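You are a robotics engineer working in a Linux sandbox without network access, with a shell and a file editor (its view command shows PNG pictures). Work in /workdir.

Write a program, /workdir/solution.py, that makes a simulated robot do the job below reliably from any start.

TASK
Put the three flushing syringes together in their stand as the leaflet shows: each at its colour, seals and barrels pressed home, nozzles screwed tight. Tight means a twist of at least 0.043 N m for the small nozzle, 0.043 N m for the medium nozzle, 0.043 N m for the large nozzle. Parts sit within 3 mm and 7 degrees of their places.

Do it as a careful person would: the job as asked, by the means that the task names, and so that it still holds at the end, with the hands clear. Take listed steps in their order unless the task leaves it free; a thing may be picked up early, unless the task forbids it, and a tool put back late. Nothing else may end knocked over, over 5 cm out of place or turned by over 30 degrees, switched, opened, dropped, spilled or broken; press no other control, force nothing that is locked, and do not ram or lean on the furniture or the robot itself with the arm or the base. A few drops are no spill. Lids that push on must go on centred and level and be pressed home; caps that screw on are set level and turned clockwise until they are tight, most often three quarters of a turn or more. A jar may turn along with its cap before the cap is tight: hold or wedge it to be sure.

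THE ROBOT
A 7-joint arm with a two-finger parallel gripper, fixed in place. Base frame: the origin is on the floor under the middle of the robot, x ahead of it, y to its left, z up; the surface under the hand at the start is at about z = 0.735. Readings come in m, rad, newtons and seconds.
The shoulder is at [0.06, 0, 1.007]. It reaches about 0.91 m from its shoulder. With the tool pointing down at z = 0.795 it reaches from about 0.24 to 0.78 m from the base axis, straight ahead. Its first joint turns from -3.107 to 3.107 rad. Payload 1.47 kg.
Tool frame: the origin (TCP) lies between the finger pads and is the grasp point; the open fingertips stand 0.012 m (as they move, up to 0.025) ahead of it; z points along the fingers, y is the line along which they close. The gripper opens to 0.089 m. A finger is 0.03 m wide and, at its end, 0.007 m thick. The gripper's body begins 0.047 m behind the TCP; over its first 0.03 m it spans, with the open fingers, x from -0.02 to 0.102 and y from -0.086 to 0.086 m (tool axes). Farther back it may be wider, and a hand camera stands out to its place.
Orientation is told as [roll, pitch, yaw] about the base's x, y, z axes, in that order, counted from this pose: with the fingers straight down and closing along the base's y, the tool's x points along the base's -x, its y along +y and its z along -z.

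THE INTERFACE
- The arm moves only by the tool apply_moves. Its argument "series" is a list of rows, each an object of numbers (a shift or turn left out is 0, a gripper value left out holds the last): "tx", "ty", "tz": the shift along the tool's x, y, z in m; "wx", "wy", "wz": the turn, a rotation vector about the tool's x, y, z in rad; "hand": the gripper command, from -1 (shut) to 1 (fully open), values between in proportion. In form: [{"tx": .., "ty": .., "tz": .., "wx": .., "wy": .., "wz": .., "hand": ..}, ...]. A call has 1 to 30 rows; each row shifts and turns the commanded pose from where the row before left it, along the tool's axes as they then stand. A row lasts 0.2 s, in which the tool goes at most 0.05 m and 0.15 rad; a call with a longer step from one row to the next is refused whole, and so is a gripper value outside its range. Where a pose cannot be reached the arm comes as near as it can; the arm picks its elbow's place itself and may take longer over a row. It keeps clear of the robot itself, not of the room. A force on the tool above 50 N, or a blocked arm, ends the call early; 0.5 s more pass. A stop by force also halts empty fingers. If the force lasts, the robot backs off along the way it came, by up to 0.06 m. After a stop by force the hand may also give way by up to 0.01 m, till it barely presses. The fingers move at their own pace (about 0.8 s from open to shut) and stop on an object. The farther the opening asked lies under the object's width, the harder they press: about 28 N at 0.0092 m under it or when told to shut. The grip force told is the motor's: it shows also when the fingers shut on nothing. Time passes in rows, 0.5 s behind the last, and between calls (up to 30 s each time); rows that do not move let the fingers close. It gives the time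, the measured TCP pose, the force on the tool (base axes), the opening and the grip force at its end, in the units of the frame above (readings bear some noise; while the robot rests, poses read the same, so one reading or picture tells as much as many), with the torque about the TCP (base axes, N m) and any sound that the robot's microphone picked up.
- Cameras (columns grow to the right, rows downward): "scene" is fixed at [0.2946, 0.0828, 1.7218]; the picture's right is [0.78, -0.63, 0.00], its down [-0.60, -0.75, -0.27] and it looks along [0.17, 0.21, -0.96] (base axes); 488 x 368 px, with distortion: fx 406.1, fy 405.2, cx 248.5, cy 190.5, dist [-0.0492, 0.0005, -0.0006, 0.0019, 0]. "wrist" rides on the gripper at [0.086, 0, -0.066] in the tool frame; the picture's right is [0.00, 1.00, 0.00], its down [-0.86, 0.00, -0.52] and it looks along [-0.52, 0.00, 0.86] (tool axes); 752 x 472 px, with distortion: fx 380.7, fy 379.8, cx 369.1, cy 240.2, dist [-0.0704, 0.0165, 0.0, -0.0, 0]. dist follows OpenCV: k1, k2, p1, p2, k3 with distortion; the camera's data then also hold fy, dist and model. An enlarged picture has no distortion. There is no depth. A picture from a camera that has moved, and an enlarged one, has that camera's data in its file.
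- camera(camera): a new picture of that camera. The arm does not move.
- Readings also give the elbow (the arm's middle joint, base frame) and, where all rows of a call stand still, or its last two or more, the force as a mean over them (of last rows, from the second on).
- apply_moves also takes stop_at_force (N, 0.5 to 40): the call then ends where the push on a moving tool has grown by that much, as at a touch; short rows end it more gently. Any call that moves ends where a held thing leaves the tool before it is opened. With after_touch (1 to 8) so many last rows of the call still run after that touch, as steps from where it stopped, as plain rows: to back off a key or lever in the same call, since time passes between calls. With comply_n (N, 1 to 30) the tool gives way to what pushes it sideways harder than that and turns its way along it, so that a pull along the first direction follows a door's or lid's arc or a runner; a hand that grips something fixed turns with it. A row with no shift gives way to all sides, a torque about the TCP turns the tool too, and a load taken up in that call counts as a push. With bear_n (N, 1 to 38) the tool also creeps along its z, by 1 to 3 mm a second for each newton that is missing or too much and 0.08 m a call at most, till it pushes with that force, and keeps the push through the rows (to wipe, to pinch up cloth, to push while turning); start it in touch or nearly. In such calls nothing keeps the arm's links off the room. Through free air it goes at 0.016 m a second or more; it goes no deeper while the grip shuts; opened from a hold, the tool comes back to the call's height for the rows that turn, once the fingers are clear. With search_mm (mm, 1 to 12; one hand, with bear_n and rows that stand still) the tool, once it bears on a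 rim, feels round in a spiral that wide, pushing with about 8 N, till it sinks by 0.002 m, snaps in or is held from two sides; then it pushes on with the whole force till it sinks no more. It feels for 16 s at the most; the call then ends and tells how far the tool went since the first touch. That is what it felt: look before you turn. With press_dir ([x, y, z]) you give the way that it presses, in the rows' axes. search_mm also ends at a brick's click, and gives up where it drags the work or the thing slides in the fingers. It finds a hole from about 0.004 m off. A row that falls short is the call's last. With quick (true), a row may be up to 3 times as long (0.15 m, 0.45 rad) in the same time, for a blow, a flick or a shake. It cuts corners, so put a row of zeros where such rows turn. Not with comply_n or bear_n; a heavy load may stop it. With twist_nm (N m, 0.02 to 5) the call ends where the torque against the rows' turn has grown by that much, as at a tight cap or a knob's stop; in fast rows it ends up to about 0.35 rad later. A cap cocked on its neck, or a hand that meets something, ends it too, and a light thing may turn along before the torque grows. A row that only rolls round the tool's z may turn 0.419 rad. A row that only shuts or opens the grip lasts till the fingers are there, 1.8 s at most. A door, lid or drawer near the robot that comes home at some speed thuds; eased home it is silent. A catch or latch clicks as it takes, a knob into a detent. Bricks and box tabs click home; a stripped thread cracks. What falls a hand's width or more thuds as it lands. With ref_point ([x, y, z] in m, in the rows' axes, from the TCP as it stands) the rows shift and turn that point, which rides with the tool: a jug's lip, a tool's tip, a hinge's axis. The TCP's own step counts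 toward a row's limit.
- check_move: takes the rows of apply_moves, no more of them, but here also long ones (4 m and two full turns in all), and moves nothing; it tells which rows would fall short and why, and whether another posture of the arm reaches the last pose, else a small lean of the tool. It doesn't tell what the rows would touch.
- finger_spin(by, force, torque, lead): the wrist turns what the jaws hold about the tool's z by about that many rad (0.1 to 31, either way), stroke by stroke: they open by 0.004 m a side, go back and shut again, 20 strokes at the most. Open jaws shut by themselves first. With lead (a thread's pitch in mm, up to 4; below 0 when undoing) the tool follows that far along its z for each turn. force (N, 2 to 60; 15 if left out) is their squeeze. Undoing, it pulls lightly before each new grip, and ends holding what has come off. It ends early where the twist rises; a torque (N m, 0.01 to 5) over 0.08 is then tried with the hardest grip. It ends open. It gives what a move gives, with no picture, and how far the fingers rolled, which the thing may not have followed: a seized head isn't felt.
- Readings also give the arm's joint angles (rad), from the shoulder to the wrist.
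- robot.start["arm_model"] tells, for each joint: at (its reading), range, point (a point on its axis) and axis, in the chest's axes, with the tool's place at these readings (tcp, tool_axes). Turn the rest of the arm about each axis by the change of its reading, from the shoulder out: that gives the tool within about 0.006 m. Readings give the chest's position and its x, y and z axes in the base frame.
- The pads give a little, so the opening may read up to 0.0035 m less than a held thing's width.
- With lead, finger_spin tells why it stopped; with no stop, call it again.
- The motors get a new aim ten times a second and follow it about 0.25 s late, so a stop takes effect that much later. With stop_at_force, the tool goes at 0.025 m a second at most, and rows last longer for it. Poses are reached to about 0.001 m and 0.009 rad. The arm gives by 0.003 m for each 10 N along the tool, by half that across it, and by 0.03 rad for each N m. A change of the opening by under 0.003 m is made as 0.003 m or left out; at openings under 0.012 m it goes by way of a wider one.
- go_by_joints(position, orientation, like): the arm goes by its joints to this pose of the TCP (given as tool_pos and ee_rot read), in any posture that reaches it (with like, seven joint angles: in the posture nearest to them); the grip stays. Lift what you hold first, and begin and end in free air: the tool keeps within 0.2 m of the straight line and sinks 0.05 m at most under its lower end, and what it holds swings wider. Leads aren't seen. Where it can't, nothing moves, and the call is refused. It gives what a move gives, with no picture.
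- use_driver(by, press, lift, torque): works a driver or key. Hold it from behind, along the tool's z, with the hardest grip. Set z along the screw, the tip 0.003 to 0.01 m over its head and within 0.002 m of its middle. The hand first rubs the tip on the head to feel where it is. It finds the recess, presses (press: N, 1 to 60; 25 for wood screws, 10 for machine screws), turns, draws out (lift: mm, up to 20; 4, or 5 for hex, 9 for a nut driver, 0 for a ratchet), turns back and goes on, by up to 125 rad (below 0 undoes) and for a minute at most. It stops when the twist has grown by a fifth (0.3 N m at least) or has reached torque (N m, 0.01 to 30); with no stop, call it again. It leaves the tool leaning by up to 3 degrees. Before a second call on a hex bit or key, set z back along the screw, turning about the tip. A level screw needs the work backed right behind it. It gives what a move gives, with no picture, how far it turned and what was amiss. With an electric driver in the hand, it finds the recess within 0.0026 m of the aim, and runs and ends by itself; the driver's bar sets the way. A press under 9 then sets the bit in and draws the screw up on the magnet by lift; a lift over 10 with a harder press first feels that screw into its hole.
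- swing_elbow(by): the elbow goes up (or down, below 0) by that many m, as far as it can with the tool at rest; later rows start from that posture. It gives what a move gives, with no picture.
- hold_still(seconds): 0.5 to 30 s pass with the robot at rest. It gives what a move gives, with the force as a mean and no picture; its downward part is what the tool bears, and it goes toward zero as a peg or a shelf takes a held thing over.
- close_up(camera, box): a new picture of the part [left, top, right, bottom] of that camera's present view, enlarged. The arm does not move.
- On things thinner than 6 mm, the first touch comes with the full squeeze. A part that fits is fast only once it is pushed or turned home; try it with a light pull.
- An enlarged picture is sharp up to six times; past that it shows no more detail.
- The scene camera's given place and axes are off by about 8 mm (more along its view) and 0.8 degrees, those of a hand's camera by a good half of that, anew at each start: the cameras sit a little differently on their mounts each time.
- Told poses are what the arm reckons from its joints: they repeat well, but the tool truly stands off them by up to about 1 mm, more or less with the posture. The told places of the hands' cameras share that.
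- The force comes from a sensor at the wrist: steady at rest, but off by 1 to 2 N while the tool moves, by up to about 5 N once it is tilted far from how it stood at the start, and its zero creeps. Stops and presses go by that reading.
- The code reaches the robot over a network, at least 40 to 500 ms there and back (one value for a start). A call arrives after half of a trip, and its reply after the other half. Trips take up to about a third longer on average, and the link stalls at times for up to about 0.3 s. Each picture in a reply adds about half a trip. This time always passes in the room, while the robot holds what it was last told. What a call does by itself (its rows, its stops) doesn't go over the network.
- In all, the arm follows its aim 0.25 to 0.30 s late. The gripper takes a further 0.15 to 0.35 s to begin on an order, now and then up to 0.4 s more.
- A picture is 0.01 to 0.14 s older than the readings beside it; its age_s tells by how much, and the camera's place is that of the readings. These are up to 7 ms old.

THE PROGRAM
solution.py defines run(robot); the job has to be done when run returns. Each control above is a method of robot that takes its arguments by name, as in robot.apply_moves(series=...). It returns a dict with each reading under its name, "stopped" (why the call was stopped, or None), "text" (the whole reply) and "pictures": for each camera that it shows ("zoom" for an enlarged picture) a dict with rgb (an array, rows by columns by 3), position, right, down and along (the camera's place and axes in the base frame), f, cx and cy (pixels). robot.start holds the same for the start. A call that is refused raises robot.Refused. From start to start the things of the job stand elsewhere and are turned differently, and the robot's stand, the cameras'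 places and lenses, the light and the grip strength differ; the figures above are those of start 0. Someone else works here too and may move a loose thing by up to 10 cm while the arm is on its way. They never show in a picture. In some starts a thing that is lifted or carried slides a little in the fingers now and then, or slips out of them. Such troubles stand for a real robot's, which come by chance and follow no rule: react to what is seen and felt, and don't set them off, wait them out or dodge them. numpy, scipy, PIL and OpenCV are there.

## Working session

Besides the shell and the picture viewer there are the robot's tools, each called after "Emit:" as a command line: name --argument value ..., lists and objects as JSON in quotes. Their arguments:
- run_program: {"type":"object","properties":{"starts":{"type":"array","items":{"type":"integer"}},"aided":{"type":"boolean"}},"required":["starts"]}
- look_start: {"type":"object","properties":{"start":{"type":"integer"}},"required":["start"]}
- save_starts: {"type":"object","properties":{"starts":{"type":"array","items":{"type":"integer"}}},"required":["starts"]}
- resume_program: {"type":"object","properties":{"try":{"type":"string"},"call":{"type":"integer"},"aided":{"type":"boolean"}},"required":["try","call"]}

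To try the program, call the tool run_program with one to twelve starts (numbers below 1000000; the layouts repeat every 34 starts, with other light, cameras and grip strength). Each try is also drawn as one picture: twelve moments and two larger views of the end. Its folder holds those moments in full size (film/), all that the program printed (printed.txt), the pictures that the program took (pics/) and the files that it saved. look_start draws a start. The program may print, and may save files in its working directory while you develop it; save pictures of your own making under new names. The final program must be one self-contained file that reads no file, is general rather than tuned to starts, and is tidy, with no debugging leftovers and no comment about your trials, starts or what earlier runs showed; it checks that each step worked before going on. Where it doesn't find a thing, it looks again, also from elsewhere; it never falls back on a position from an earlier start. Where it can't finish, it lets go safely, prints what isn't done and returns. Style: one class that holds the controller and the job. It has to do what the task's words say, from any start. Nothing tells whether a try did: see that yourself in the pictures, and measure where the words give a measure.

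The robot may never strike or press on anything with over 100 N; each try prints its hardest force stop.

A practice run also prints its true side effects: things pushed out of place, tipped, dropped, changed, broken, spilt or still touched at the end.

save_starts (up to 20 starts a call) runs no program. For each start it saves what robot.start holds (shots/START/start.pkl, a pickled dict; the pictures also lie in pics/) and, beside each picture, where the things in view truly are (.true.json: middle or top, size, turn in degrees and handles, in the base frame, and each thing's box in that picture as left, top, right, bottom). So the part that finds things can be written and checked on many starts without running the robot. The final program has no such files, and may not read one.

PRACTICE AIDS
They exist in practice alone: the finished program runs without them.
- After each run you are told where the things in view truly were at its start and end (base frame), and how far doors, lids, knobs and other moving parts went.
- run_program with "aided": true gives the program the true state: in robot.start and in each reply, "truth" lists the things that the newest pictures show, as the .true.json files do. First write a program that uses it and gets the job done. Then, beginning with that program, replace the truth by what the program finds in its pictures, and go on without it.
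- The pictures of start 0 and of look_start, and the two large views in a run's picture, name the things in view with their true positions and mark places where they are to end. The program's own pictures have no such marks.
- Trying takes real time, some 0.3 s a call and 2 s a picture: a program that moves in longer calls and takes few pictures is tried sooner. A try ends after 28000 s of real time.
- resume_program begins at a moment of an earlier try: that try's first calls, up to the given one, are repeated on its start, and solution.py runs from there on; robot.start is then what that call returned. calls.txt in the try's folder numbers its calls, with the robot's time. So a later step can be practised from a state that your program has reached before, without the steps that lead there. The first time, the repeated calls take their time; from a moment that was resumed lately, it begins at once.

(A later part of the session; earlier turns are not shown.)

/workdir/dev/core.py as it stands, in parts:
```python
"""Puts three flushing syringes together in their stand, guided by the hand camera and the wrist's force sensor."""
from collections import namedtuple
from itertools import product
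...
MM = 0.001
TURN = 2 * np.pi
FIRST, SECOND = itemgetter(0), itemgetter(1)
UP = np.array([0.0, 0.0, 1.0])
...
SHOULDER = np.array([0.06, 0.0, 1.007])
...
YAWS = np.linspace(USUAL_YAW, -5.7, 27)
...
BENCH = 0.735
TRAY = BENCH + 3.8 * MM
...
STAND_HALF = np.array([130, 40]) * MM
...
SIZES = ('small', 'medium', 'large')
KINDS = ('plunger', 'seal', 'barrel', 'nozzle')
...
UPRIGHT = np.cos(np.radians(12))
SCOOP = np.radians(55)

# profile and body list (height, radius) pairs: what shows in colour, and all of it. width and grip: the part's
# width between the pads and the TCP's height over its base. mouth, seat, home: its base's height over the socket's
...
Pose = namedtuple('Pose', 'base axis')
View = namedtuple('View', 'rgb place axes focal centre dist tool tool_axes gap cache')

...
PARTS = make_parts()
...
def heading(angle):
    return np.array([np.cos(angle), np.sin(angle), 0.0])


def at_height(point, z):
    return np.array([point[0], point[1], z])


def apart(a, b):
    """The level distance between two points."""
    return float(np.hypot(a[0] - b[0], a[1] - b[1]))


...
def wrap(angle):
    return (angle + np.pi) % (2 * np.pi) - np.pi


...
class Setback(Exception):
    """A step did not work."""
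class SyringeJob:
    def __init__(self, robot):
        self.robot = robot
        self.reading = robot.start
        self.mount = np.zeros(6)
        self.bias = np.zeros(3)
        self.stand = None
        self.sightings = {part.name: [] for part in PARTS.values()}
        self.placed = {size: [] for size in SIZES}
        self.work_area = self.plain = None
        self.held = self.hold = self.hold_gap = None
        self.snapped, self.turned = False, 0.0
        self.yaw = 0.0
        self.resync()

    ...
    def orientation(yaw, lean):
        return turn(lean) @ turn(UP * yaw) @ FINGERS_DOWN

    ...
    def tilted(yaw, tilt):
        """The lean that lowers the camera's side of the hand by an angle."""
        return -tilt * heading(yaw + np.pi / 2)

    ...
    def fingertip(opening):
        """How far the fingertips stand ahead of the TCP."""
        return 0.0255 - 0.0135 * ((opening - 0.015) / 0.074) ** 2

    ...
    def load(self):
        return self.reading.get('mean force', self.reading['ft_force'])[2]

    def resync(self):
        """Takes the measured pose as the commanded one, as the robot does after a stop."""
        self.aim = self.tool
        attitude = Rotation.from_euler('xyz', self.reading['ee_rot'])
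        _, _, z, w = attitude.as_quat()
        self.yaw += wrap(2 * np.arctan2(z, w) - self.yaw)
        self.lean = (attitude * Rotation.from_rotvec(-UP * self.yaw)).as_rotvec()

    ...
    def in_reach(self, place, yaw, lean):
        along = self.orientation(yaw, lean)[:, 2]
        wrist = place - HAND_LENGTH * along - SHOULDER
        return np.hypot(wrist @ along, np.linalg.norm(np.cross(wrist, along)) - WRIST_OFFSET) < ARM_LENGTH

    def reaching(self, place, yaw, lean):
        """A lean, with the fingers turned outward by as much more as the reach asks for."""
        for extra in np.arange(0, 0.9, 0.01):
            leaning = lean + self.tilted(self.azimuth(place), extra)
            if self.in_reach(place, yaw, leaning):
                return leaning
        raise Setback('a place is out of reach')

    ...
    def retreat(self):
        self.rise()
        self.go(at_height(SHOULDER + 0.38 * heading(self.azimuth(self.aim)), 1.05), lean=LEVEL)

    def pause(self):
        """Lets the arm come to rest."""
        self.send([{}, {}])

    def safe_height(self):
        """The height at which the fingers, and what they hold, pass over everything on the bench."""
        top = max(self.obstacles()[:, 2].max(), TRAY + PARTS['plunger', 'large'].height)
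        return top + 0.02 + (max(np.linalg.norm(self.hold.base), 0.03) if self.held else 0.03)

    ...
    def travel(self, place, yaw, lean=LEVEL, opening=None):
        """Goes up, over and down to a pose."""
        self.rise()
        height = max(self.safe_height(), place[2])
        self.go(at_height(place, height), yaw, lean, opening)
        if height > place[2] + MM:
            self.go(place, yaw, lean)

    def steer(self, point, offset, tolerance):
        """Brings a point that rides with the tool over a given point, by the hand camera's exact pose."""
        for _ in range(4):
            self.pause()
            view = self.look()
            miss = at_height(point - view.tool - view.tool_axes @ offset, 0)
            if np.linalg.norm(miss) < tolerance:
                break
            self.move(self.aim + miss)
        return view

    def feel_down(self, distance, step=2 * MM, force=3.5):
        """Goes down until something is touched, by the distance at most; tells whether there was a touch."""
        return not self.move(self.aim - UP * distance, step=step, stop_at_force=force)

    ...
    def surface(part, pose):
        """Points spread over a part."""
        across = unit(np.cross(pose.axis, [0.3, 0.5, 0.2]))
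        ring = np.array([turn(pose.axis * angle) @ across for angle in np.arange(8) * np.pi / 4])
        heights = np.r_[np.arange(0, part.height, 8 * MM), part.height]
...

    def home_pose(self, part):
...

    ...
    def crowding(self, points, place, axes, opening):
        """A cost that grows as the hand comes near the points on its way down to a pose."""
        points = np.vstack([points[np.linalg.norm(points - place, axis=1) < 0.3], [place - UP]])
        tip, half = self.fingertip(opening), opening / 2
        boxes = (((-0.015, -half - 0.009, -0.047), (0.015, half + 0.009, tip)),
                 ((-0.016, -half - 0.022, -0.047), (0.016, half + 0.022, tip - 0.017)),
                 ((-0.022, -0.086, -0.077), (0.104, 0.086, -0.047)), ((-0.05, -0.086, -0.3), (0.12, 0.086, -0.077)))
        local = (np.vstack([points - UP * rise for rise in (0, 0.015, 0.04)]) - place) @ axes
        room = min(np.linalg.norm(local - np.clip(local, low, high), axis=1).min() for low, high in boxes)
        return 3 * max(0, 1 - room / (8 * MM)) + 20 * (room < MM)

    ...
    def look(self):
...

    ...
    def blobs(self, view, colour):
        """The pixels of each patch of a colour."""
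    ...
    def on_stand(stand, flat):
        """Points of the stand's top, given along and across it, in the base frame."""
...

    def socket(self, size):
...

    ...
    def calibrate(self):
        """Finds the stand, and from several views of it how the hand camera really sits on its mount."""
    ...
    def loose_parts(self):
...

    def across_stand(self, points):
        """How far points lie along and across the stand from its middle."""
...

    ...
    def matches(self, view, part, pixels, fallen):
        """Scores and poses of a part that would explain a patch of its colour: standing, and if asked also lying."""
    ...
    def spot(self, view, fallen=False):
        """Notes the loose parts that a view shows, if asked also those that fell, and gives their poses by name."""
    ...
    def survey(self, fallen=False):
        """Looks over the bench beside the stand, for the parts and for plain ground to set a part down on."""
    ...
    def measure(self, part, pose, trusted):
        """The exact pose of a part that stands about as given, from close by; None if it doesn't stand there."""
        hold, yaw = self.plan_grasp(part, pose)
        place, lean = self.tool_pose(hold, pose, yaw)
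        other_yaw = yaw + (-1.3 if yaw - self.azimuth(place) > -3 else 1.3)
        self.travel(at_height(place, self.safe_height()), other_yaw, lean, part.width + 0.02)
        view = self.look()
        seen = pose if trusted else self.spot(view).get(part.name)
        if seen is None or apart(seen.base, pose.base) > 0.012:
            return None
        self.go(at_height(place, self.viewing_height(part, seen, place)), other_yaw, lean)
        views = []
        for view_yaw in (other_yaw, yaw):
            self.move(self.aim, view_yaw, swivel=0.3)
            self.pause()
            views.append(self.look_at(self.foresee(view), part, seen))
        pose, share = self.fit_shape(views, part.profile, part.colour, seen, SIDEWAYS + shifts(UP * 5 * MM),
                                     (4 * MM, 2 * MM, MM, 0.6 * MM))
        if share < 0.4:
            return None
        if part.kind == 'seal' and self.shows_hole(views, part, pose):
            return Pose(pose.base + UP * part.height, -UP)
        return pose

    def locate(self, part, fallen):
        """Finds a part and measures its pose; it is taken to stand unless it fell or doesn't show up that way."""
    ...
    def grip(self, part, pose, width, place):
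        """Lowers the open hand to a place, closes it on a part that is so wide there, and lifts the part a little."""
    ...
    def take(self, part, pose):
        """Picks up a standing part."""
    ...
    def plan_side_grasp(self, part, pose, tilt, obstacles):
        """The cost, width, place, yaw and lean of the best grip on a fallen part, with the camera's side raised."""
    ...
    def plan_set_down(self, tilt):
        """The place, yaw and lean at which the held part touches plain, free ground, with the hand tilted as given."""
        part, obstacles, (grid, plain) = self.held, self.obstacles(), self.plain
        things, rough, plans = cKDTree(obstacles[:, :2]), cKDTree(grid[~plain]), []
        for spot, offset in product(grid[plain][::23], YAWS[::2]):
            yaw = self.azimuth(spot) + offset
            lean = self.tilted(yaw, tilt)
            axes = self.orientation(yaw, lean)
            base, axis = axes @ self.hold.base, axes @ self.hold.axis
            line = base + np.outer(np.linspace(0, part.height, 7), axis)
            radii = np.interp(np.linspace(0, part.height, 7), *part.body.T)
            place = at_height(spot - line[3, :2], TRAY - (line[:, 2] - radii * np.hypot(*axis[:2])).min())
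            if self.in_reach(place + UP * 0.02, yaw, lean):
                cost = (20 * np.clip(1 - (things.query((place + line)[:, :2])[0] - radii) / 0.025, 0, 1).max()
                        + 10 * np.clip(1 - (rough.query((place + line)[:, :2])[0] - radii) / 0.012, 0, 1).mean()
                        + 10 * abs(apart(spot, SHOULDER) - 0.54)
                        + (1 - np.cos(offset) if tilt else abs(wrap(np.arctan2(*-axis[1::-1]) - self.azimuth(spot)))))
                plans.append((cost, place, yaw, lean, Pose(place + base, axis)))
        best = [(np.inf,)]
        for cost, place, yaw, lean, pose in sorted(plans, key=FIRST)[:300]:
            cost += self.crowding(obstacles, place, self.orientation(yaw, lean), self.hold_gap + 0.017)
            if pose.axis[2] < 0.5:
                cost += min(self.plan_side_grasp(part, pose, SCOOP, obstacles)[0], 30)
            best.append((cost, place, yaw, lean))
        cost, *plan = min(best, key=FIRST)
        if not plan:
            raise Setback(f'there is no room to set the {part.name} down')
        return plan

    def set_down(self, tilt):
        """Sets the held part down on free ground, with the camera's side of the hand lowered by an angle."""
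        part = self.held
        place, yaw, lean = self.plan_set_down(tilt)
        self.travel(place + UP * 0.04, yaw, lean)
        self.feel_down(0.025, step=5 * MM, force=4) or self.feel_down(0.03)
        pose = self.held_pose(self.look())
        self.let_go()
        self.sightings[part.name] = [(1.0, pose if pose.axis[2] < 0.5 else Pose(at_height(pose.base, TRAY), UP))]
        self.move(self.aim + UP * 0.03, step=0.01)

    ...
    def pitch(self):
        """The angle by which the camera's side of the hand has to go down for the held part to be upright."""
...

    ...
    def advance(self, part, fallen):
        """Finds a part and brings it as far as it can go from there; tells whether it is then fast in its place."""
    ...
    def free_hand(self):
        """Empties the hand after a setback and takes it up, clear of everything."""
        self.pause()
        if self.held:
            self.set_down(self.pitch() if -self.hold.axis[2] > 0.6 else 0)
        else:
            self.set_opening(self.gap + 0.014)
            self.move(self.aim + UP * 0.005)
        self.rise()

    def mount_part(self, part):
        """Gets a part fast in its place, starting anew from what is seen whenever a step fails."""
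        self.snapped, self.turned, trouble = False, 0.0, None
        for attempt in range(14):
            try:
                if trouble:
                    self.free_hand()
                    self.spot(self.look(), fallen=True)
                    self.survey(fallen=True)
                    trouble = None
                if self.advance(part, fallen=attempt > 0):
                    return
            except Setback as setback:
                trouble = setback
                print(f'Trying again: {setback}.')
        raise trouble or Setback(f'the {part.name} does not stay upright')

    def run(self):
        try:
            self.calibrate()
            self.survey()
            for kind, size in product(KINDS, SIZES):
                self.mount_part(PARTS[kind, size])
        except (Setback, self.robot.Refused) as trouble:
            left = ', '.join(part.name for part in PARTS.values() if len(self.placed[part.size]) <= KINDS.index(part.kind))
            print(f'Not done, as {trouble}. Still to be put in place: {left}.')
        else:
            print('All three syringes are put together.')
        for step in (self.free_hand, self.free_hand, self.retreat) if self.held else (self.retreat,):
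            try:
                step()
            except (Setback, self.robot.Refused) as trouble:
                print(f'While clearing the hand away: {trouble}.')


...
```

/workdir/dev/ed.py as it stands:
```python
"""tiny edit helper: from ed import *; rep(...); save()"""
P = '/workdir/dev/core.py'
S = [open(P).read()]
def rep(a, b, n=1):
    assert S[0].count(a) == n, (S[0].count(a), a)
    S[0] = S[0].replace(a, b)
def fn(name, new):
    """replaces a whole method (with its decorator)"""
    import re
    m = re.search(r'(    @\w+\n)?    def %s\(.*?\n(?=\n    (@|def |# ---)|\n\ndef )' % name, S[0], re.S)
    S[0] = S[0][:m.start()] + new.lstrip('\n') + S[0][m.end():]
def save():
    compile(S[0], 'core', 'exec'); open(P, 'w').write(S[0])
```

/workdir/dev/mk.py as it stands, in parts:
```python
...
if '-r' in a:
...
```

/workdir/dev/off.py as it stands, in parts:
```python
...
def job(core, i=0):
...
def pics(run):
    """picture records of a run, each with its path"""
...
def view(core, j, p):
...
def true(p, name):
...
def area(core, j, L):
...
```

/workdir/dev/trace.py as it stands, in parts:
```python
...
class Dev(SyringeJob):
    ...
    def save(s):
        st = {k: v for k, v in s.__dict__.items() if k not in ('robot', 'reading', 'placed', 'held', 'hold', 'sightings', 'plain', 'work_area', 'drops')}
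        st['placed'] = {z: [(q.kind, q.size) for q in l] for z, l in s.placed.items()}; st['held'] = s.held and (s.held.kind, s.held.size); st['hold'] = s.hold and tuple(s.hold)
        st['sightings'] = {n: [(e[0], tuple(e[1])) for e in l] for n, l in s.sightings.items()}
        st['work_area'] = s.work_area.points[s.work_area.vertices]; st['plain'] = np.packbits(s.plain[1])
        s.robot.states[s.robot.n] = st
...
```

View /workdir/runs/025_start5/film/04_122s.png

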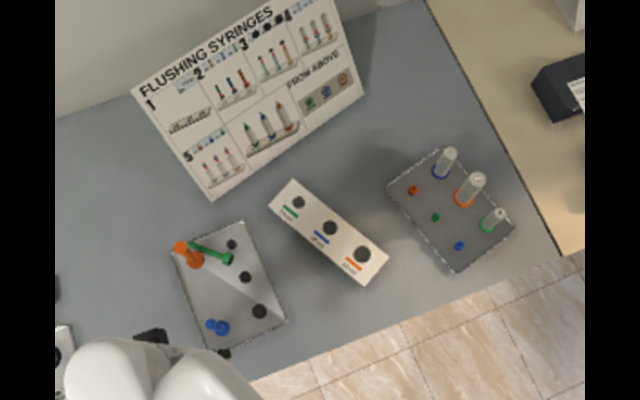

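```bash
cd /workdir; grep -n -B8 -A6 'MISSED' runs/025_start3/trace.txt | sed 's/array//g' | cut -c1-200 | head -50; cat dev/off.py
```

```text
38-      #124 t194 {'stop_at_force': 4} 9 [531.6 270.7 827.6] [-0.002, 0.0, 0.014] F [0.2, -0.3, 0.1] Tz -0.01 gap 0.0355  
39-  hold [ 0.37  0.   92.14] [ 0. -0. -1.] gap 0.0148 rel yaw -0.50 lean 0 
40-== #129 t197 seat small plunger [-0.31  0.61  0.95  1.88 -0.6   0.97 -2.24]
41-  in hand  gap 0.0148 truth-belief (([ 0.22,  1.45, -0.31]), 0, '')
42-  target (([464.9 , 451.36, 743.  ]), ([0., 0., 0.])) (([465., 454., 824.]), 0, 165.0, '')
43-      #145 t211 {'stop_at_force': 3.5} 9 [463.  452.9 836.7] [-0.002, 0.002, 0.337] F [0.5, -0.3, 0.4] Tz 0.01 gap 0.0148  stopped in row 9: the force on the tool changed by as much as was asked; t
44-  seated -0.7352587736235705 (([464., 453., 793.]), 0, 165.0, '')
45-== #149 t214 locate small seal [ 0.14  0.74  0.99  1.48 -0.63  1.27 -2.27]
46:  MISSED at (([341.36, 527.08, 745.25]), 0) (([341., 527., 745.]), 0, -52.0, '')
47-  inspected (([341.25, 527.42, 745.25]), 0) -> (([340.78, 526.9 , 745.35]), 0) (([341., 527., 745.]), 0, -52.0, '')
48-  located (([341.34, 527.13, 745.17]), 0) dz -0.1 (([341., 527., 745.]), 0, -52.0, '')
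49-      #172 t258 {'stop_at_force': 4} 4 [339.9 528.4 768.4] [0.003, -0.005, 1.665] F [0.2, -0.1, 0.1] Tz 0.01 gap 0.0386  
50-  hold [-0.07 -0.   26.36] [-0.  0. -1.] gap 0.0168 rel yaw -5.70 lean 0 
51-== #177 t262 seat small seal [ 0.96  0.65  0.14  1.69 -0.11  0.81  2.62]
52-INJECTED drop thud None
"""offline helpers"""
import sys, json, pickle, glob, numpy as np, cv2
sys.path.insert(0, '/workdir/dev')
from PIL import Image
def load_pic(path):
    d = json.load(open(path.replace('.png', '.json'))); d['rgb'] = np.array(Image.open(path).convert('RGB')); return d
class Fake:
    def __init__(s, start): s.start = start
def job(core, i=0):
    return core.SyringeJob(Fake(pickle.load(open(f'/workdir/shots/{i}/start.pkl', 'rb'))))
def draw(img, px, col=(255, 0, 0), k=1, r=1):
    for p in px: cv2.circle(img, (int(round((p[0] + .5) * k * 16 - 8)), int(round((p[1] + .5) * k * 16 - 8))), r * 16, col, -1, cv2.LINE_AA, 4)
import os, re
def pics(run):
    """picture records of a run, each with its path"""
    L = pickle.load(open(f'/workdir/runs/{run}/log.pkl', 'rb'))['pics']
    fs = sorted((f for f in glob.glob(f'/workdir/runs/{run}/pics/*.png') if not os.path.basename(f).startswith('000_')), key=lambda f: int(os.path.basename(f).split('_')[0]))
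    fs = fs[len(fs) - len(L):]
    for p, f in zip(L, fs): p['path'] = f
    return L
def view(core, j, p):
    rgb = np.array(Image.open(p['path']).convert('RGB')); assert int(rgb.sum()) == p['sum'], p['path']
    j.mount = p['mount']; j.stand = p['stand']; j.reading = dict(j.reading, finger_gap=p['gap'])
    byname = {q.name: q for q in core.PARTS.values()}
    j.held = byname.get(p['held']); j.hold = p['hold'] and core.Pose(*p['hold']); j.placed = {z: [byname[n] for n in l] for z, l in p['placed'].items()}
    return j.make_view(dict(p['pic'], rgb=rgb), p['cam'] != 'scene')
def true(p, name):
    for t in p['truth'] or []:
        if t['name'] == name: return t
def area(core, j, L):
    P = {t['name']: t['centre'][:2] for p in L if p['tag'] == 'survey' for t in p['truth'] or [] if t['name'].split()[-1] in core.KINDS + ('stand',)}
    j.work_area = core.ConvexHull(list(P.values()))
```

```bash
cd /workdir; cat > dev/t_miss.py <<'E'
from off import *
import core
j = job(core); L = pics('025_start3'); area(core, j, L)
part = core.PARTS['seal','small']
ims=[]
for p in L:
    if 149 < p['n'] < 160:
        v = view(core, j, p); t = true(p, part.name)
        print(p['n'], p['tag'], p['cam'], v.rgb.shape, np.round(v.tool*1000), t and t['centre'])
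        if p['cam']=='wrist':
            print({k: np.round(q.base*1000) for k, q in j.spot(v).items()})
            for px in j.blobs(v,'black'):
                print('   blob', len(px), px.mean(0).round(), [round(e[0],2) for e in j.matches(v, part, px, False)])
        ims.append(cv2.resize(v.rgb,(752,472)))
Image.fromarray(np.hstack(ims[:2])).save('/tmp/m.png')
E
cd dev; python3 t_miss.py
```

```text
151 locate small seal wrist (472, 752, 3) [339. 527. 914.] [0.341, 0.527, 0.745]
{'medium seal': array([282., 481., 739.]), 'large plunger': array([291., 590., 739.]), 'large seal': array([223., 434., 739.])}
   blob 86 [28. 38.] []
   blob 28 [372.   8.] []
   blob 37 [434.  12.] []
   blob 50 [447.  12.] []
   blob 26 [486.  13.] []
   blob 25 [471.  13.] []
   blob 52 [599.  27.] []
   blob 25 [586.  30.] []
   blob 38 [448.  31.] []
   blob 2878 [381. 152.] []
   blob 289 [367. 164.] []
   blob 24034 [699. 345.] []
   blob 790 [443. 234.] [np.float64(0.63)]
   blob 53 [290. 226.] []
   blob 976 [504. 286.] [np.float64(0.61)]
   blob 39 [544. 301.] []
   blob 589 [571. 404.] [np.float64(0.38)]
   blob 755 [ 92. 423.] []
   blob 133 [167. 447.] [np.float64(0.14)]
   blob 97 [  8. 449.] []
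   blob 52 [ 89. 453.] []
   blob 64 [167. 464.] [0.0]
   blob 49 [564. 464.] []
   blob 989 [322. 130.] [np.float64(0.18)]
   blob 128 [367. 161.] []
   blob 22451 [703. 343.] []
   blob 268 [441. 226.] []
   blob 444 [502. 280.] [np.float64(0.51)]
   blob 203 [555. 400.] [np.float64(0.11)]
   blob 153 [113. 418.] [np.float64(0.3)]
   blob 57 [167. 464.] []
   blob 43 [564. 464.] []
153 locate small seal wrist (472, 752, 3) [ 281.  493. 1029.] [0.341, 0.527, 0.745]
{'medium seal': array([282., 481., 739.]), 'small seal': array([341., 527., 739.]), 'medium plunger': array([173., 497., 739.]), 'large seal': array([223., 434., 739.]), 'large nozzle': array([628., 263., 739.]), 'large plunger': array([292., 590., 739.])}
   blob 468 [307. 113.] [np.float64(0.14)]
   blob 1090 [354.  34.] []
   blob 37 [436.  48.] []
   blob 874 [175. 118.] [np.float64(0.25)]
   blob 350 [ 99. 117.] [np.float64(0.38)]
   blob 584 [356. 122.] [np.float64(0.54)]
   blob 181 [743. 137.] [0.0]
   blob 781 [ 46. 205.] [np.float64(0.23)]
   blob 236 [173. 184.] [np.float64(0.41)]
   blob 336 [358. 195.] [np.float64(0.95)]
   blob 411 [729. 214.] [np.float64(0.36)]
   blob 189 [278. 219.] [np.float64(0.25)]
   blob 89 [385. 234.] []
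   blob 315 [218. 307.] [0.0]
   blob 49 [406. 361.] []
   blob 47 [284. 368.] []
   blob 174 [ 23. 385.] []
   blob 31 [284. 367.] []
   blob 26 [406. 403.] []
   blob 38 [742. 405.] []
   blob 45 [715. 409.] []
   blob 25 [241. 422.] []
   blob 42 [274. 423.] []
   blob 47 [287. 424.] []
   blob 26 [299. 425.] []
   blob 987 [354.  34.] [np.float64(0.42)]
   blob 533 [356. 122.] [np.float64(0.52)]
   blob 90 [743. 136.] []
   blob 298 [358. 195.] [np.float64(0.95)]
   blob 157 [731. 206.] []
   blob 76 [ 17. 379.] []
156 lying small seal wrist (472, 752, 3) [325. 551. 999.] [0.341, 0.527, 0.745]
{'small seal': array([341., 527., 739.]), 'small nozzle': array([584., 201., 739.]), 'large barrel': array([646., 153., 739.]), 'medium barrel': array([692., 213., 739.]), 'large nozzle': array([630., 261., 739.]), 'medium nozzle': array([538., 142., 739.]), 'medium seal': array([282., 480., 739.]), 'large seal': array([223., 433., 739.]), 'medium plunger': array([173., 497., 739.]), 'large plunger': array([291., 590., 739.])}
   blob 856 [420. 112.] [np.float64(0.26)]
   blob 36 [127.  65.] []
   blob 70 [384.  83.] []
   blob 74 [137.  93.] []
   blob 106 [201.  98.] []
   blob 122 [635.  97.] []
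   blob 102 [708. 107.] []
   blob 30 [154. 138.] []
   blob 110 [169. 178.] []
   blob 423 [371. 170.] [np.float64(0.94)]
   blob 623 [291. 178.] [np.float64(0.54)]
   blob 24621 [ 72. 296.] []
   blob 892 [214. 187.] [np.float64(0.44)]
   blob 232 [460. 250.] [np.float64(0.22)]
   blob 133 [400. 253.] []
   blob 113 [602. 267.] []
   blob 60 [602. 266.] []
   blob 76 [686. 279.] []
   blob 103 [526. 300.] []
   blob 32 [351. 291.] []
   blob 99 [680. 293.] []
   blob 272 [588. 303.] [np.float64(0.66)]
   blob 86 [671. 308.] []
   blob 25 [323. 312.] []
   blob 125 [665. 322.] []
   blob 143 [371. 327.] [np.float64(0.41)]
   blob 33 [581. 331.] []
   blob 91 [656. 339.] []
   blob 33 [580. 345.] []
   blob 116 [652. 350.] []
   blob 93 [646. 362.] []
   blob 99 [317. 363.] []
   blob 58 [641. 372.] []
   blob 77 [637. 381.] []
   blob 268 [456. 406.] []
   blob 29 [741. 394.] []
   blob 132 [112. 414.] [np.float64(0.31)]
   blob 28 [363. 410.] []
   blob 43 [719. 412.] []
   blob 33 [334. 417.] []
   blob 46 [700. 427.] []
   blob 553 [419. 107.] [np.float64(0.25)]
   blob 385 [371. 169.] [np.float64(0.95)]
   blob 546 [291. 178.] [np.float64(0.54)]
   blob 23828 [ 73. 294.] []
   blob 801 [214. 186.] [np.float64(0.45)]
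   blob 59 [459. 249.] []
   blob 51 [687. 279.] []
   blob 64 [680. 293.] []
   blob 88 [590. 304.] []
   blob 52 [672. 307.] []
   blob 31 [365. 328.] []
   blob 36 [665. 327.] []
   blob 71 [656. 339.] []
   blob 86 [652. 350.] []
   blob 62 [646. 362.] []
   blob 35 [315. 363.] []
   blob 38 [641. 373.] []
   blob 55 [637. 381.] []
157 lying small seal zoom (472, 752, 3) [325. 551. 999.] [0.341, 0.527, 0.745]
```

View /tmp/m.png

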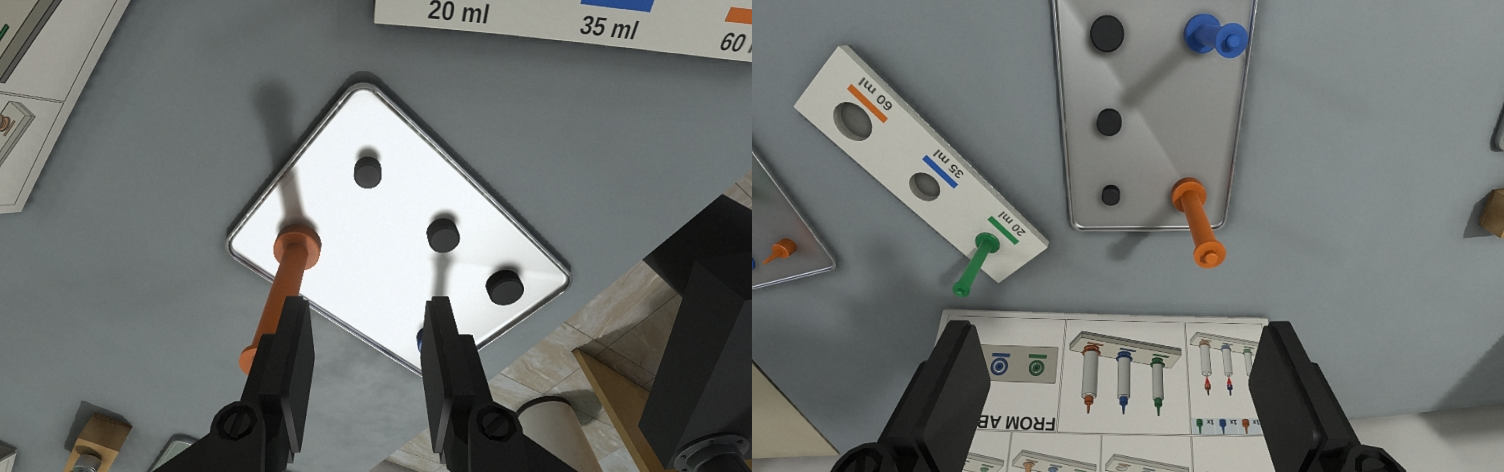

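```bash
cd /workdir/dev; cp core.py core_v2.py; cat > /tmp/e.py <<'E'
import sys; sys.path.insert(0,'/workdir/dev')
from ed import *
rep("""        seen = pose if trusted else self.spot(view).get(part.name)
        if seen is None or apart(seen.base, pose.base) > 0.012:""", """        seen = pose if trusted else self.spot(view).get(part.name, pose)
        if apart(seen.base, pose.base) > 0.012:""")
rep("""        room = min(np.linalg.norm(local - np.clip(local, low, high), axis=1).min() for low, high in boxes)
        return 3 * max(0, 1 - room / (8 * MM)) + 20 * (room < MM)""", """        room = np.min([np.linalg.norm(local - np.clip(local, low, high), axis=1) for low, high in boxes], axis=0)
        return 3 * max(0, 1 - room.min() / (8 * MM)) + BLOCKED * (room.min() < MM) + 0.1 * (room < MM).sum()""")
rep("SCOOP = np.radians(55)\n", "SCOOP = np.radians(55)\nBLOCKED = 20\n")
fn('obstacles', '''
    def obstacles(self, *but):
        """Points on all that stands about, but for the given parts and the syringe that the held one is for."""
        points = [np.array([[0, 0, BENCH]])]
        for part in PARTS.values():
            if not any(part is other for other in but):
                points += [self.surface(part, pose) for _, pose in self.sightings[part.name]]
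        if self.stand is not None:
            grid = np.stack(np.meshgrid(np.linspace(-1, 1, 27), np.linspace(-1, 1, 9)), axis=-1).reshape(-1, 2)
            points.append(self.on_stand(self.stand, grid * STAND_HALF))
            for size, parts in self.placed.items():
                if not any(other is self.held and other.size == size for other in but):
                    points += [self.surface(part, self.home_pose(part)) for part in parts]
        return np.vstack(points)
''')
save()
E
python3 /tmp/e.py; ls ../shots; python3 - <<'E'
import json,glob
print(glob.glob('/workdir/shots/0/pics/*'))
d=json.load(open('/workdir/shots/0/pics/000_scene.true.json'))
print(type(d), str(d)[:600])
E
```

```text
0
1
10
11
12
13
14
15
16
17
18
19
2
3
4
5
6
7
8
9
['/workdir/shots/0/pics/000_wrist.true.json', '/workdir/shots/0/pics/000_scene.png', '/workdir/shots/0/pics/000_wrist.json', '/workdir/shots/0/pics/000_scene.json', '/workdir/shots/0/pics/000_scene.true.json', '/workdir/shots/0/pics/000_wrist.png']
<class 'dict'> {'time_s': 0.0, 'things': [{'name': 'syringe stand', 'centre': [0.441, 0.338, 0.745], 'size': [0.26, 0.08, 0.02], 'yaw': -158.0, 'tilt': 0, 'foot_top_z': [0.735, 0.755], 'box': [193, 136, 272, 239]}, {'name': 'small plunger', 'centre': [0.303, 0.555, 0.789], 'size': [0.026, 0.026, 0.1], 'yaw': -41.0, 'tilt': 0, 'foot_top_z': [0.739, 0.839], 'box': [126, 141, 145, 163]}, {'name': 'medium plunger', 'centre': [0.254, 0.498, 0.795], 'size': [0.03, 0.03, 0.111], 'yaw': -41.0, 'tilt': 0, 'foot_top_z': [0.739, 0.85], 'box': [121, 168, 143, 190]}, {'name': 'large plunger', 'centre': [0.352, 0.612, 0.8
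```

```bash
cd /workdir/dev; cat > t_mc.py <<'E'
from off import *
import core
from core import *
from multiprocessing import Pool
def setup(i, k):
    j = job(core, i); T = {}
    for f in ('scene', 'wrist'):
        T.update({t['name']: t for t in json.load(open(f'/workdir/shots/{i}/pics/000_{f}.true.json'))['things']})
    if any(p.name not in T for p in PARTS.values()): return None
    s = T['syringe stand']; j.stand = np.array([*s['centre'][:2], np.radians(s['yaw'])])
    order = [PARTS[a] for a in product(KINDS, SIZES)]
    for n, p in enumerate(order):
        if n < k: j.placed[p.size].append(p)
        elif n > k: j.sightings[p.name] = [(1.0, Pose(at_height(T[p.name]['centre'], TRAY), UP))]
    return j, order[k], np.array(T[order[k].name]['centre'])
def lying(j, part, origin, rng):
    obs = j.obstacles(part); tree = cKDTree(obs[obs[:, 2] < 0.775][:, :2])
    for _ in range(200):
        m = origin + rng.random() * (j.socket(part.size) - origin) + rng.normal(size=3) * 0.035
        ax = heading(rng.random() * TURN); pose = Pose(at_height(m, TRAY + part.body[:, 1].max() - 2 * MM) - ax * part.height / 2, ax)
        pts = j.surface(part, pose)
        if tree.query(pts[:, :2])[0].min() > 6 * MM and not (abs(j.across_stand(pts)) < STAND_HALF).all(axis=1).any(): return pose
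def one(a):
    i, k = a; r = setup(i, k)
    if r is None: return []
    j, part, origin = r; rng = np.random.default_rng(i * 100 + k); out = []
    for _ in range(3):
        pose = lying(j, part, origin, rng); obs = j.obstacles(part)
        try:
            c0 = j.plan_side_grasp(part, pose, 0, obs)[0]; cs = j.plan_side_grasp(part, pose, SCOOP, obs)[0]
            cr = min([j.plan_side_grasp(part, pose, 0, j.obstacles(part, o))[0] for o in j.loose_parts()]) if c0 > 20 else c0
            call = j.plan_side_grasp(part, pose, 0, j.obstacles(*PARTS.values()))[0]
        except Setback: continue
        out.append((k // 3, c0, cs, cr, call))
    return out
if __name__ == '__main__':
    R = np.array(sum(Pool(4).map(one, list(product(range(20), range(12)))), []))
    for k in range(4):
        r = R[R[:, 0] == k]; b = (r[:, 1] > 20) & (r[:, 2] > 4)
        print(KINDS[k], len(r), 'blocked %.2f  after one move %.2f  all loose moved %.2f' % (b.mean(), (b & (r[:, 3] > 20)).mean(), (b & (r[:, 4] > 20)).mean()), 'scoop %.2f' % (r[:, 2] < 4).mean())
E
nproc; time python3 t_mc.py
```

```text
2
plunger 180 blocked 0.11  after one move 0.02  all loose moved 0.01 scoop 0.27
seal 180 blocked 0.24  after one move 0.19  all loose moved 0.19 scoop 0.15
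barrel 180 blocked 0.19  after one move 0.09  all loose moved 0.08 scoop 0.14
nozzle 180 blocked 0.22  after one move 0.22  all loose moved 0.22 scoop 0.09
real	0m5.138s
user	0m9.566s
sys	0m0.171s
```

```bash
cd /workdir/dev; cat > /tmp/e.py <<'E'
import sys; sys.path.insert(0,'/workdir/dev')
from ed import *
fn('plan_side_grasp', '''
    def plan_side_grasp(self, part, pose, obstacles, scooping):
        """The best grip on a fallen part; a scooping one has the camera's side raised and facing the robot."""
        azimuth, plans = self.azimuth(pose.base), [Plan(np.inf, None, None, None, None, None)]
        floor = max(self.surface(part, pose)[:, 2].min(), BENCH)
        toward_top = np.arctan2(pose.axis[1], pose.axis[0]) - azimuth
        offsets = (toward_top + np.array([0] if scooping else [0, np.pi])) % -TURN
        heights = part.height * np.array([0.72, 0.56, 0.4]) if part.height > 0.05 else [6.5 * MM]
        for offset, tilt, (rank, height) in product(YAWS if abs(pose.axis[2]) > UPRIGHT else offsets,
                                                    [-SCOOP] if scooping else TILTS, enumerate(heights)):
            yaw, width = azimuth + offset, 2 * np.interp(height, *part.body.T)
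            point, lean = pose.base + height * pose.axis, self.tilted(yaw, tilt)
            if not tilt:
                lean = self.reaching(point + UP * 0.035, yaw, lean)
            axes = self.orientation(yaw, lean)
            place = point - axes @ [0.01 * np.sin(tilt), 0, 0.017 + 0.004 * abs(np.sin(tilt))]
            place[2] = max(place[2], floor + 2.5 * MM + abs(axes[2]) @ [0.015, width / 2 + 0.01, self.fingertip(width)])
            if abs(offset + np.pi) < (0.75 if scooping else 2.8) and self.in_reach(place + UP * 0.015, yaw, lean):
                cost = self.crowding(obstacles, place, axes, width + 0.016) + 0.3 * rank
                if scooping:
                    cost += abs(offset + np.pi) + 20 * max(0, 0.5 - apart(point, SHOULDER))
                else:
                    cost += 4 * abs(tilt) - 0.1 * np.cos(offset)
                plans.append(Plan(cost, place, yaw, lean, tilt, width))
        return min(plans, key=FIRST)
''')
rep("BLOCKED = 20\n", "TILTS = (0, -0.35, 0.35, -0.7)\nBLOCKED = 20\n")
rep("View = namedtuple", "Plan = namedtuple('Plan', 'cost place yaw lean tilt width')\nView = namedtuple")
save()
E
python3 /tmp/e.py; sed -i 's/j.plan_side_grasp(part, pose, 0, obs)/j.plan_side_grasp(part, pose, obs, False)/; s/j.plan_side_grasp(part, pose, SCOOP, obs)/j.plan_side_grasp(part, pose, obs, True)/; s/pose, 0, j.obstacles(part, o))/pose, j.obstacles(part, o), False)/; s/pose, 0, j.obstacles(\*PARTS.values()))/pose, j.obstacles(*PARTS.values()), False)/' t_mc.py; time python3 t_mc.py
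```

```text
plunger 180 blocked 0.07  after one move 0.01  all loose moved 0.01 scoop 0.27
seal 180 blocked 0.16  after one move 0.13  all loose moved 0.13 scoop 0.15
barrel 180 blocked 0.09  after one move 0.05  all loose moved 0.05 scoop 0.14
nozzle 180 blocked 0.11  after one move 0.11  all loose moved 0.11 scoop 0.09
real	0m8.870s
user	0m16.956s
sys	0m0.159s
```

```bash
cd /workdir/dev; cat > /tmp/e.py <<'E'
import sys; sys.path.insert(0,'/workdir/dev')
from ed import *
rep("cost = self.crowding(obstacles, place, axes, width + 0.016) + 0.3 * rank", "cost = self.crowding(obstacles, place, axes, width + 0.013) + 0.3 * rank")
rep("""            if pose.axis[2] < 0.5:
                cost += min(self.plan_side_grasp(part, pose, SCOOP, obstacles)[0], 30)""", """            if pose.axis[2] < 0.5:
                cost += min(self.plan_side_grasp(part, pose, obstacles, scooping=True).cost, 30)""")
rep("""                        + (1 - np.cos(offset) if tilt else abs(wrap(np.arctan2(*-axis[1::-1]) - self.azimuth(spot)))))
""", """                        + (1 - np.cos(offset) if axis[2] > 0.5 else
                           abs(wrap(np.arctan2(-axis[1], -axis[0]) - self.azimuth(spot)))))
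""")
fn('turn_up', '''
    def make_room(self, part, pose, cost):
        """Sets aside the standing part that hinders the grip on a fallen one most; tells whether there was one."""
        standing = [other for other in self.loose_parts()
                    if other is not part and any(seen.axis[2] > UPRIGHT for _, seen in self.sightings[other.name][:1])]
        least, other = min(((self.plan_side_grasp(part, pose, self.obstacles(part, other), scooping=False).cost, other)
                            for other in standing), key=FIRST, default=(cost, None))
        if least > cost - 1:
            return False
        pose = self.locate(other, fallen=True)
        if pose.axis[2] > UPRIGHT:
            self.take(other, pose)
            self.set_down(self.uprighting_tilt())
        return True

    def turn_up(self, part, pose):
        """Turns a fallen part a quarter turn toward upright, or lays it where the hand has the room for that."""
        obstacles = self.obstacles(part)
        plan = self.plan_side_grasp(part, pose, obstacles, scooping=True)
        scooping = plan.cost < 4
        if not scooping:
            plan = self.plan_side_grasp(part, pose, obstacles, scooping=False)
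            if plan.cost > BLOCKED and self.make_room(part, pose, plan.cost):
                return
        if plan.place is None:
            raise Setback(f'the {part.name} is out of reach')
        self.travel(at_height(plan.place, self.safe_height() - 0.02), plan.yaw, plan.lean, plan.width + 0.013)
        self.grip(part, pose, plan.width, plan.place)
        self.set_down(min(self.uprighting_tilt(), 0.8 if part.height > 0.05 else 0.47) if scooping else plan.tilt)
''')
fn('pitch', '''
    def uprighting_tilt(self):
        """The angle by which the camera's side of the hand has to go down for the held part to be upright."""
        return wrap(np.arctan2(-self.hold.axis[0], -self.hold.axis[2]) - 1) + 1
''')
rep("self.set_down(self.pitch() if -self.hold.axis[2] > 0.6 else 0)", "self.set_down(self.uprighting_tilt() if -self.hold.axis[2] > 0.6 else 0)")
save()
E
python3 /tmp/e.py; time python3 t_mc.py
```

```text
plunger 180 blocked 0.07  after one move 0.00  all loose moved 0.00 scoop 0.27
seal 180 blocked 0.16  after one move 0.13  all loose moved 0.13 scoop 0.16
barrel 180 blocked 0.09  after one move 0.05  all loose moved 0.05 scoop 0.14
nozzle 180 blocked 0.10  after one move 0.10  all loose moved 0.10 scoop 0.10
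real	0m8.996s
user	0m17.155s
sys	0m0.160s
```

```bash
cd /workdir/dev; cat > /tmp/e.py <<'E'
import sys; sys.path.insert(0,'/workdir/dev')
from ed import *
rep("a scooping one has the camera's side raised and facing the robot.", "a scooping one comes from the robot's side, with the camera raised.")
rep("""        scooping = plan.cost < 4
""", """        scooping = plan.cost < 4 and pose.axis[2] < 0.5
""")
rep("""        self.set_down(min(self.uprighting_tilt(), 0.8 if part.height > 0.05 else 0.47) if scooping else plan.tilt)
""", """        tilt, most = self.uprighting_tilt(), 0.8 if part.height > 0.05 else 0.47
        self.set_down(min(tilt, most) if scooping or abs(tilt) < most else plan.tilt)
""")
rep("""        self.feel_down(0.025, step=5 * MM, force=4) or self.feel_down(0.03)
""", """        if not self.feel_down(0.025, step=5 * MM, force=4):
            self.feel_down(0.03)
""")
rep("""        self.snapped, self.turned = False, 0.0
        self.yaw = 0.0
""", """        self.snapped, self.turned, self.upset = False, 0.0, False
        self.troubles = (Setback, robot.Refused)
        self.yaw = 0.0
""")
rep("""        self.pause()
        if self.held:
            self.set_down(""", """        self.pause()
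        if np.linalg.norm(self.tool - self.aim) > 8 * MM:
            self.resync()
        if self.held:
            self.set_down(""")
fn('mount_part', '''
    def mount_part(self, part):
        """Tries to get a part fast in its place, starting anew from what is seen whenever a step fails."""
        self.snapped, self.turned, reasons = False, 0.0, Counter()
        for attempt in range(14):
            try:
                if self.upset:
                    self.free_hand()
                    self.spot(self.look(), fallen=True)
                    self.survey(fallen=True)
                    self.upset = False
                if self.advance(part, fallen=attempt > 0):
                    return
            except self.troubles as trouble:
                print(f'Setback: {trouble}.')
                self.upset = True
                reasons[str(trouble)] += 1
                if reasons[str(trouble)] == 3:
                    return

    def withdraw(self):
        """Takes the hand away, empty."""
        for _ in range(4):
            try:
                if self.upset or self.held:
                    self.free_hand()
                self.retreat()
                return
            except self.troubles as trouble:
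                print(f'Setback: {trouble}.')
                self.upset = True
''')
fn('run', '''
    def run(self):
        try:
            self.calibrate()
            self.survey()
        except self.troubles as trouble:
            print(f'Cannot begin: {trouble}.')
        else:
            for kind, size in product(KINDS, SIZES * 2):
                if len(self.placed[size]) == KINDS.index(kind):
                    self.mount_part(PARTS[kind, size])
        self.withdraw()
        left = [part.name for part in PARTS.values() if len(self.placed[part.size]) <= KINDS.index(part.kind)]
        print(f'Not put in place: {", ".join(left)}.' if left else 'All three syringes are put together.')
''')
rep("from collections import namedtuple", "from collections import Counter, namedtuple")
save()
E
python3 /tmp/e.py; tail -30 core.py; sed -i "s/'plain', 'work_area', 'drops')/'plain', 'work_area', 'drops', 'troubles')/" trace.py; cd ..; python3 dev/mk.py
```

```text
    def withdraw(self):
        """Takes the hand away, empty."""
        for _ in range(4):
            try:
                if self.upset or self.held:
                    self.free_hand()
                self.retreat()
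                return
            except self.troubles as trouble:
                print(f'Setback: {trouble}.')
                self.upset = True

    def run(self):
        try:
            self.calibrate()
            self.survey()
        except self.troubles as trouble:
            print(f'Cannot begin: {trouble}.')
        else:
            for kind, size in product(KINDS, SIZES * 2):
                if len(self.placed[size]) == KINDS.index(kind):
                    self.mount_part(PARTS[kind, size])
        self.withdraw()
        left = [part.name for part in PARTS.values() if len(self.placed[part.size]) <= KINDS.index(part.kind)]
        print(f'Not put in place: {", ".join(left)}.' if left else 'All three syringes are put together.')


def run(robot):
    SyringeJob(robot).run()
```

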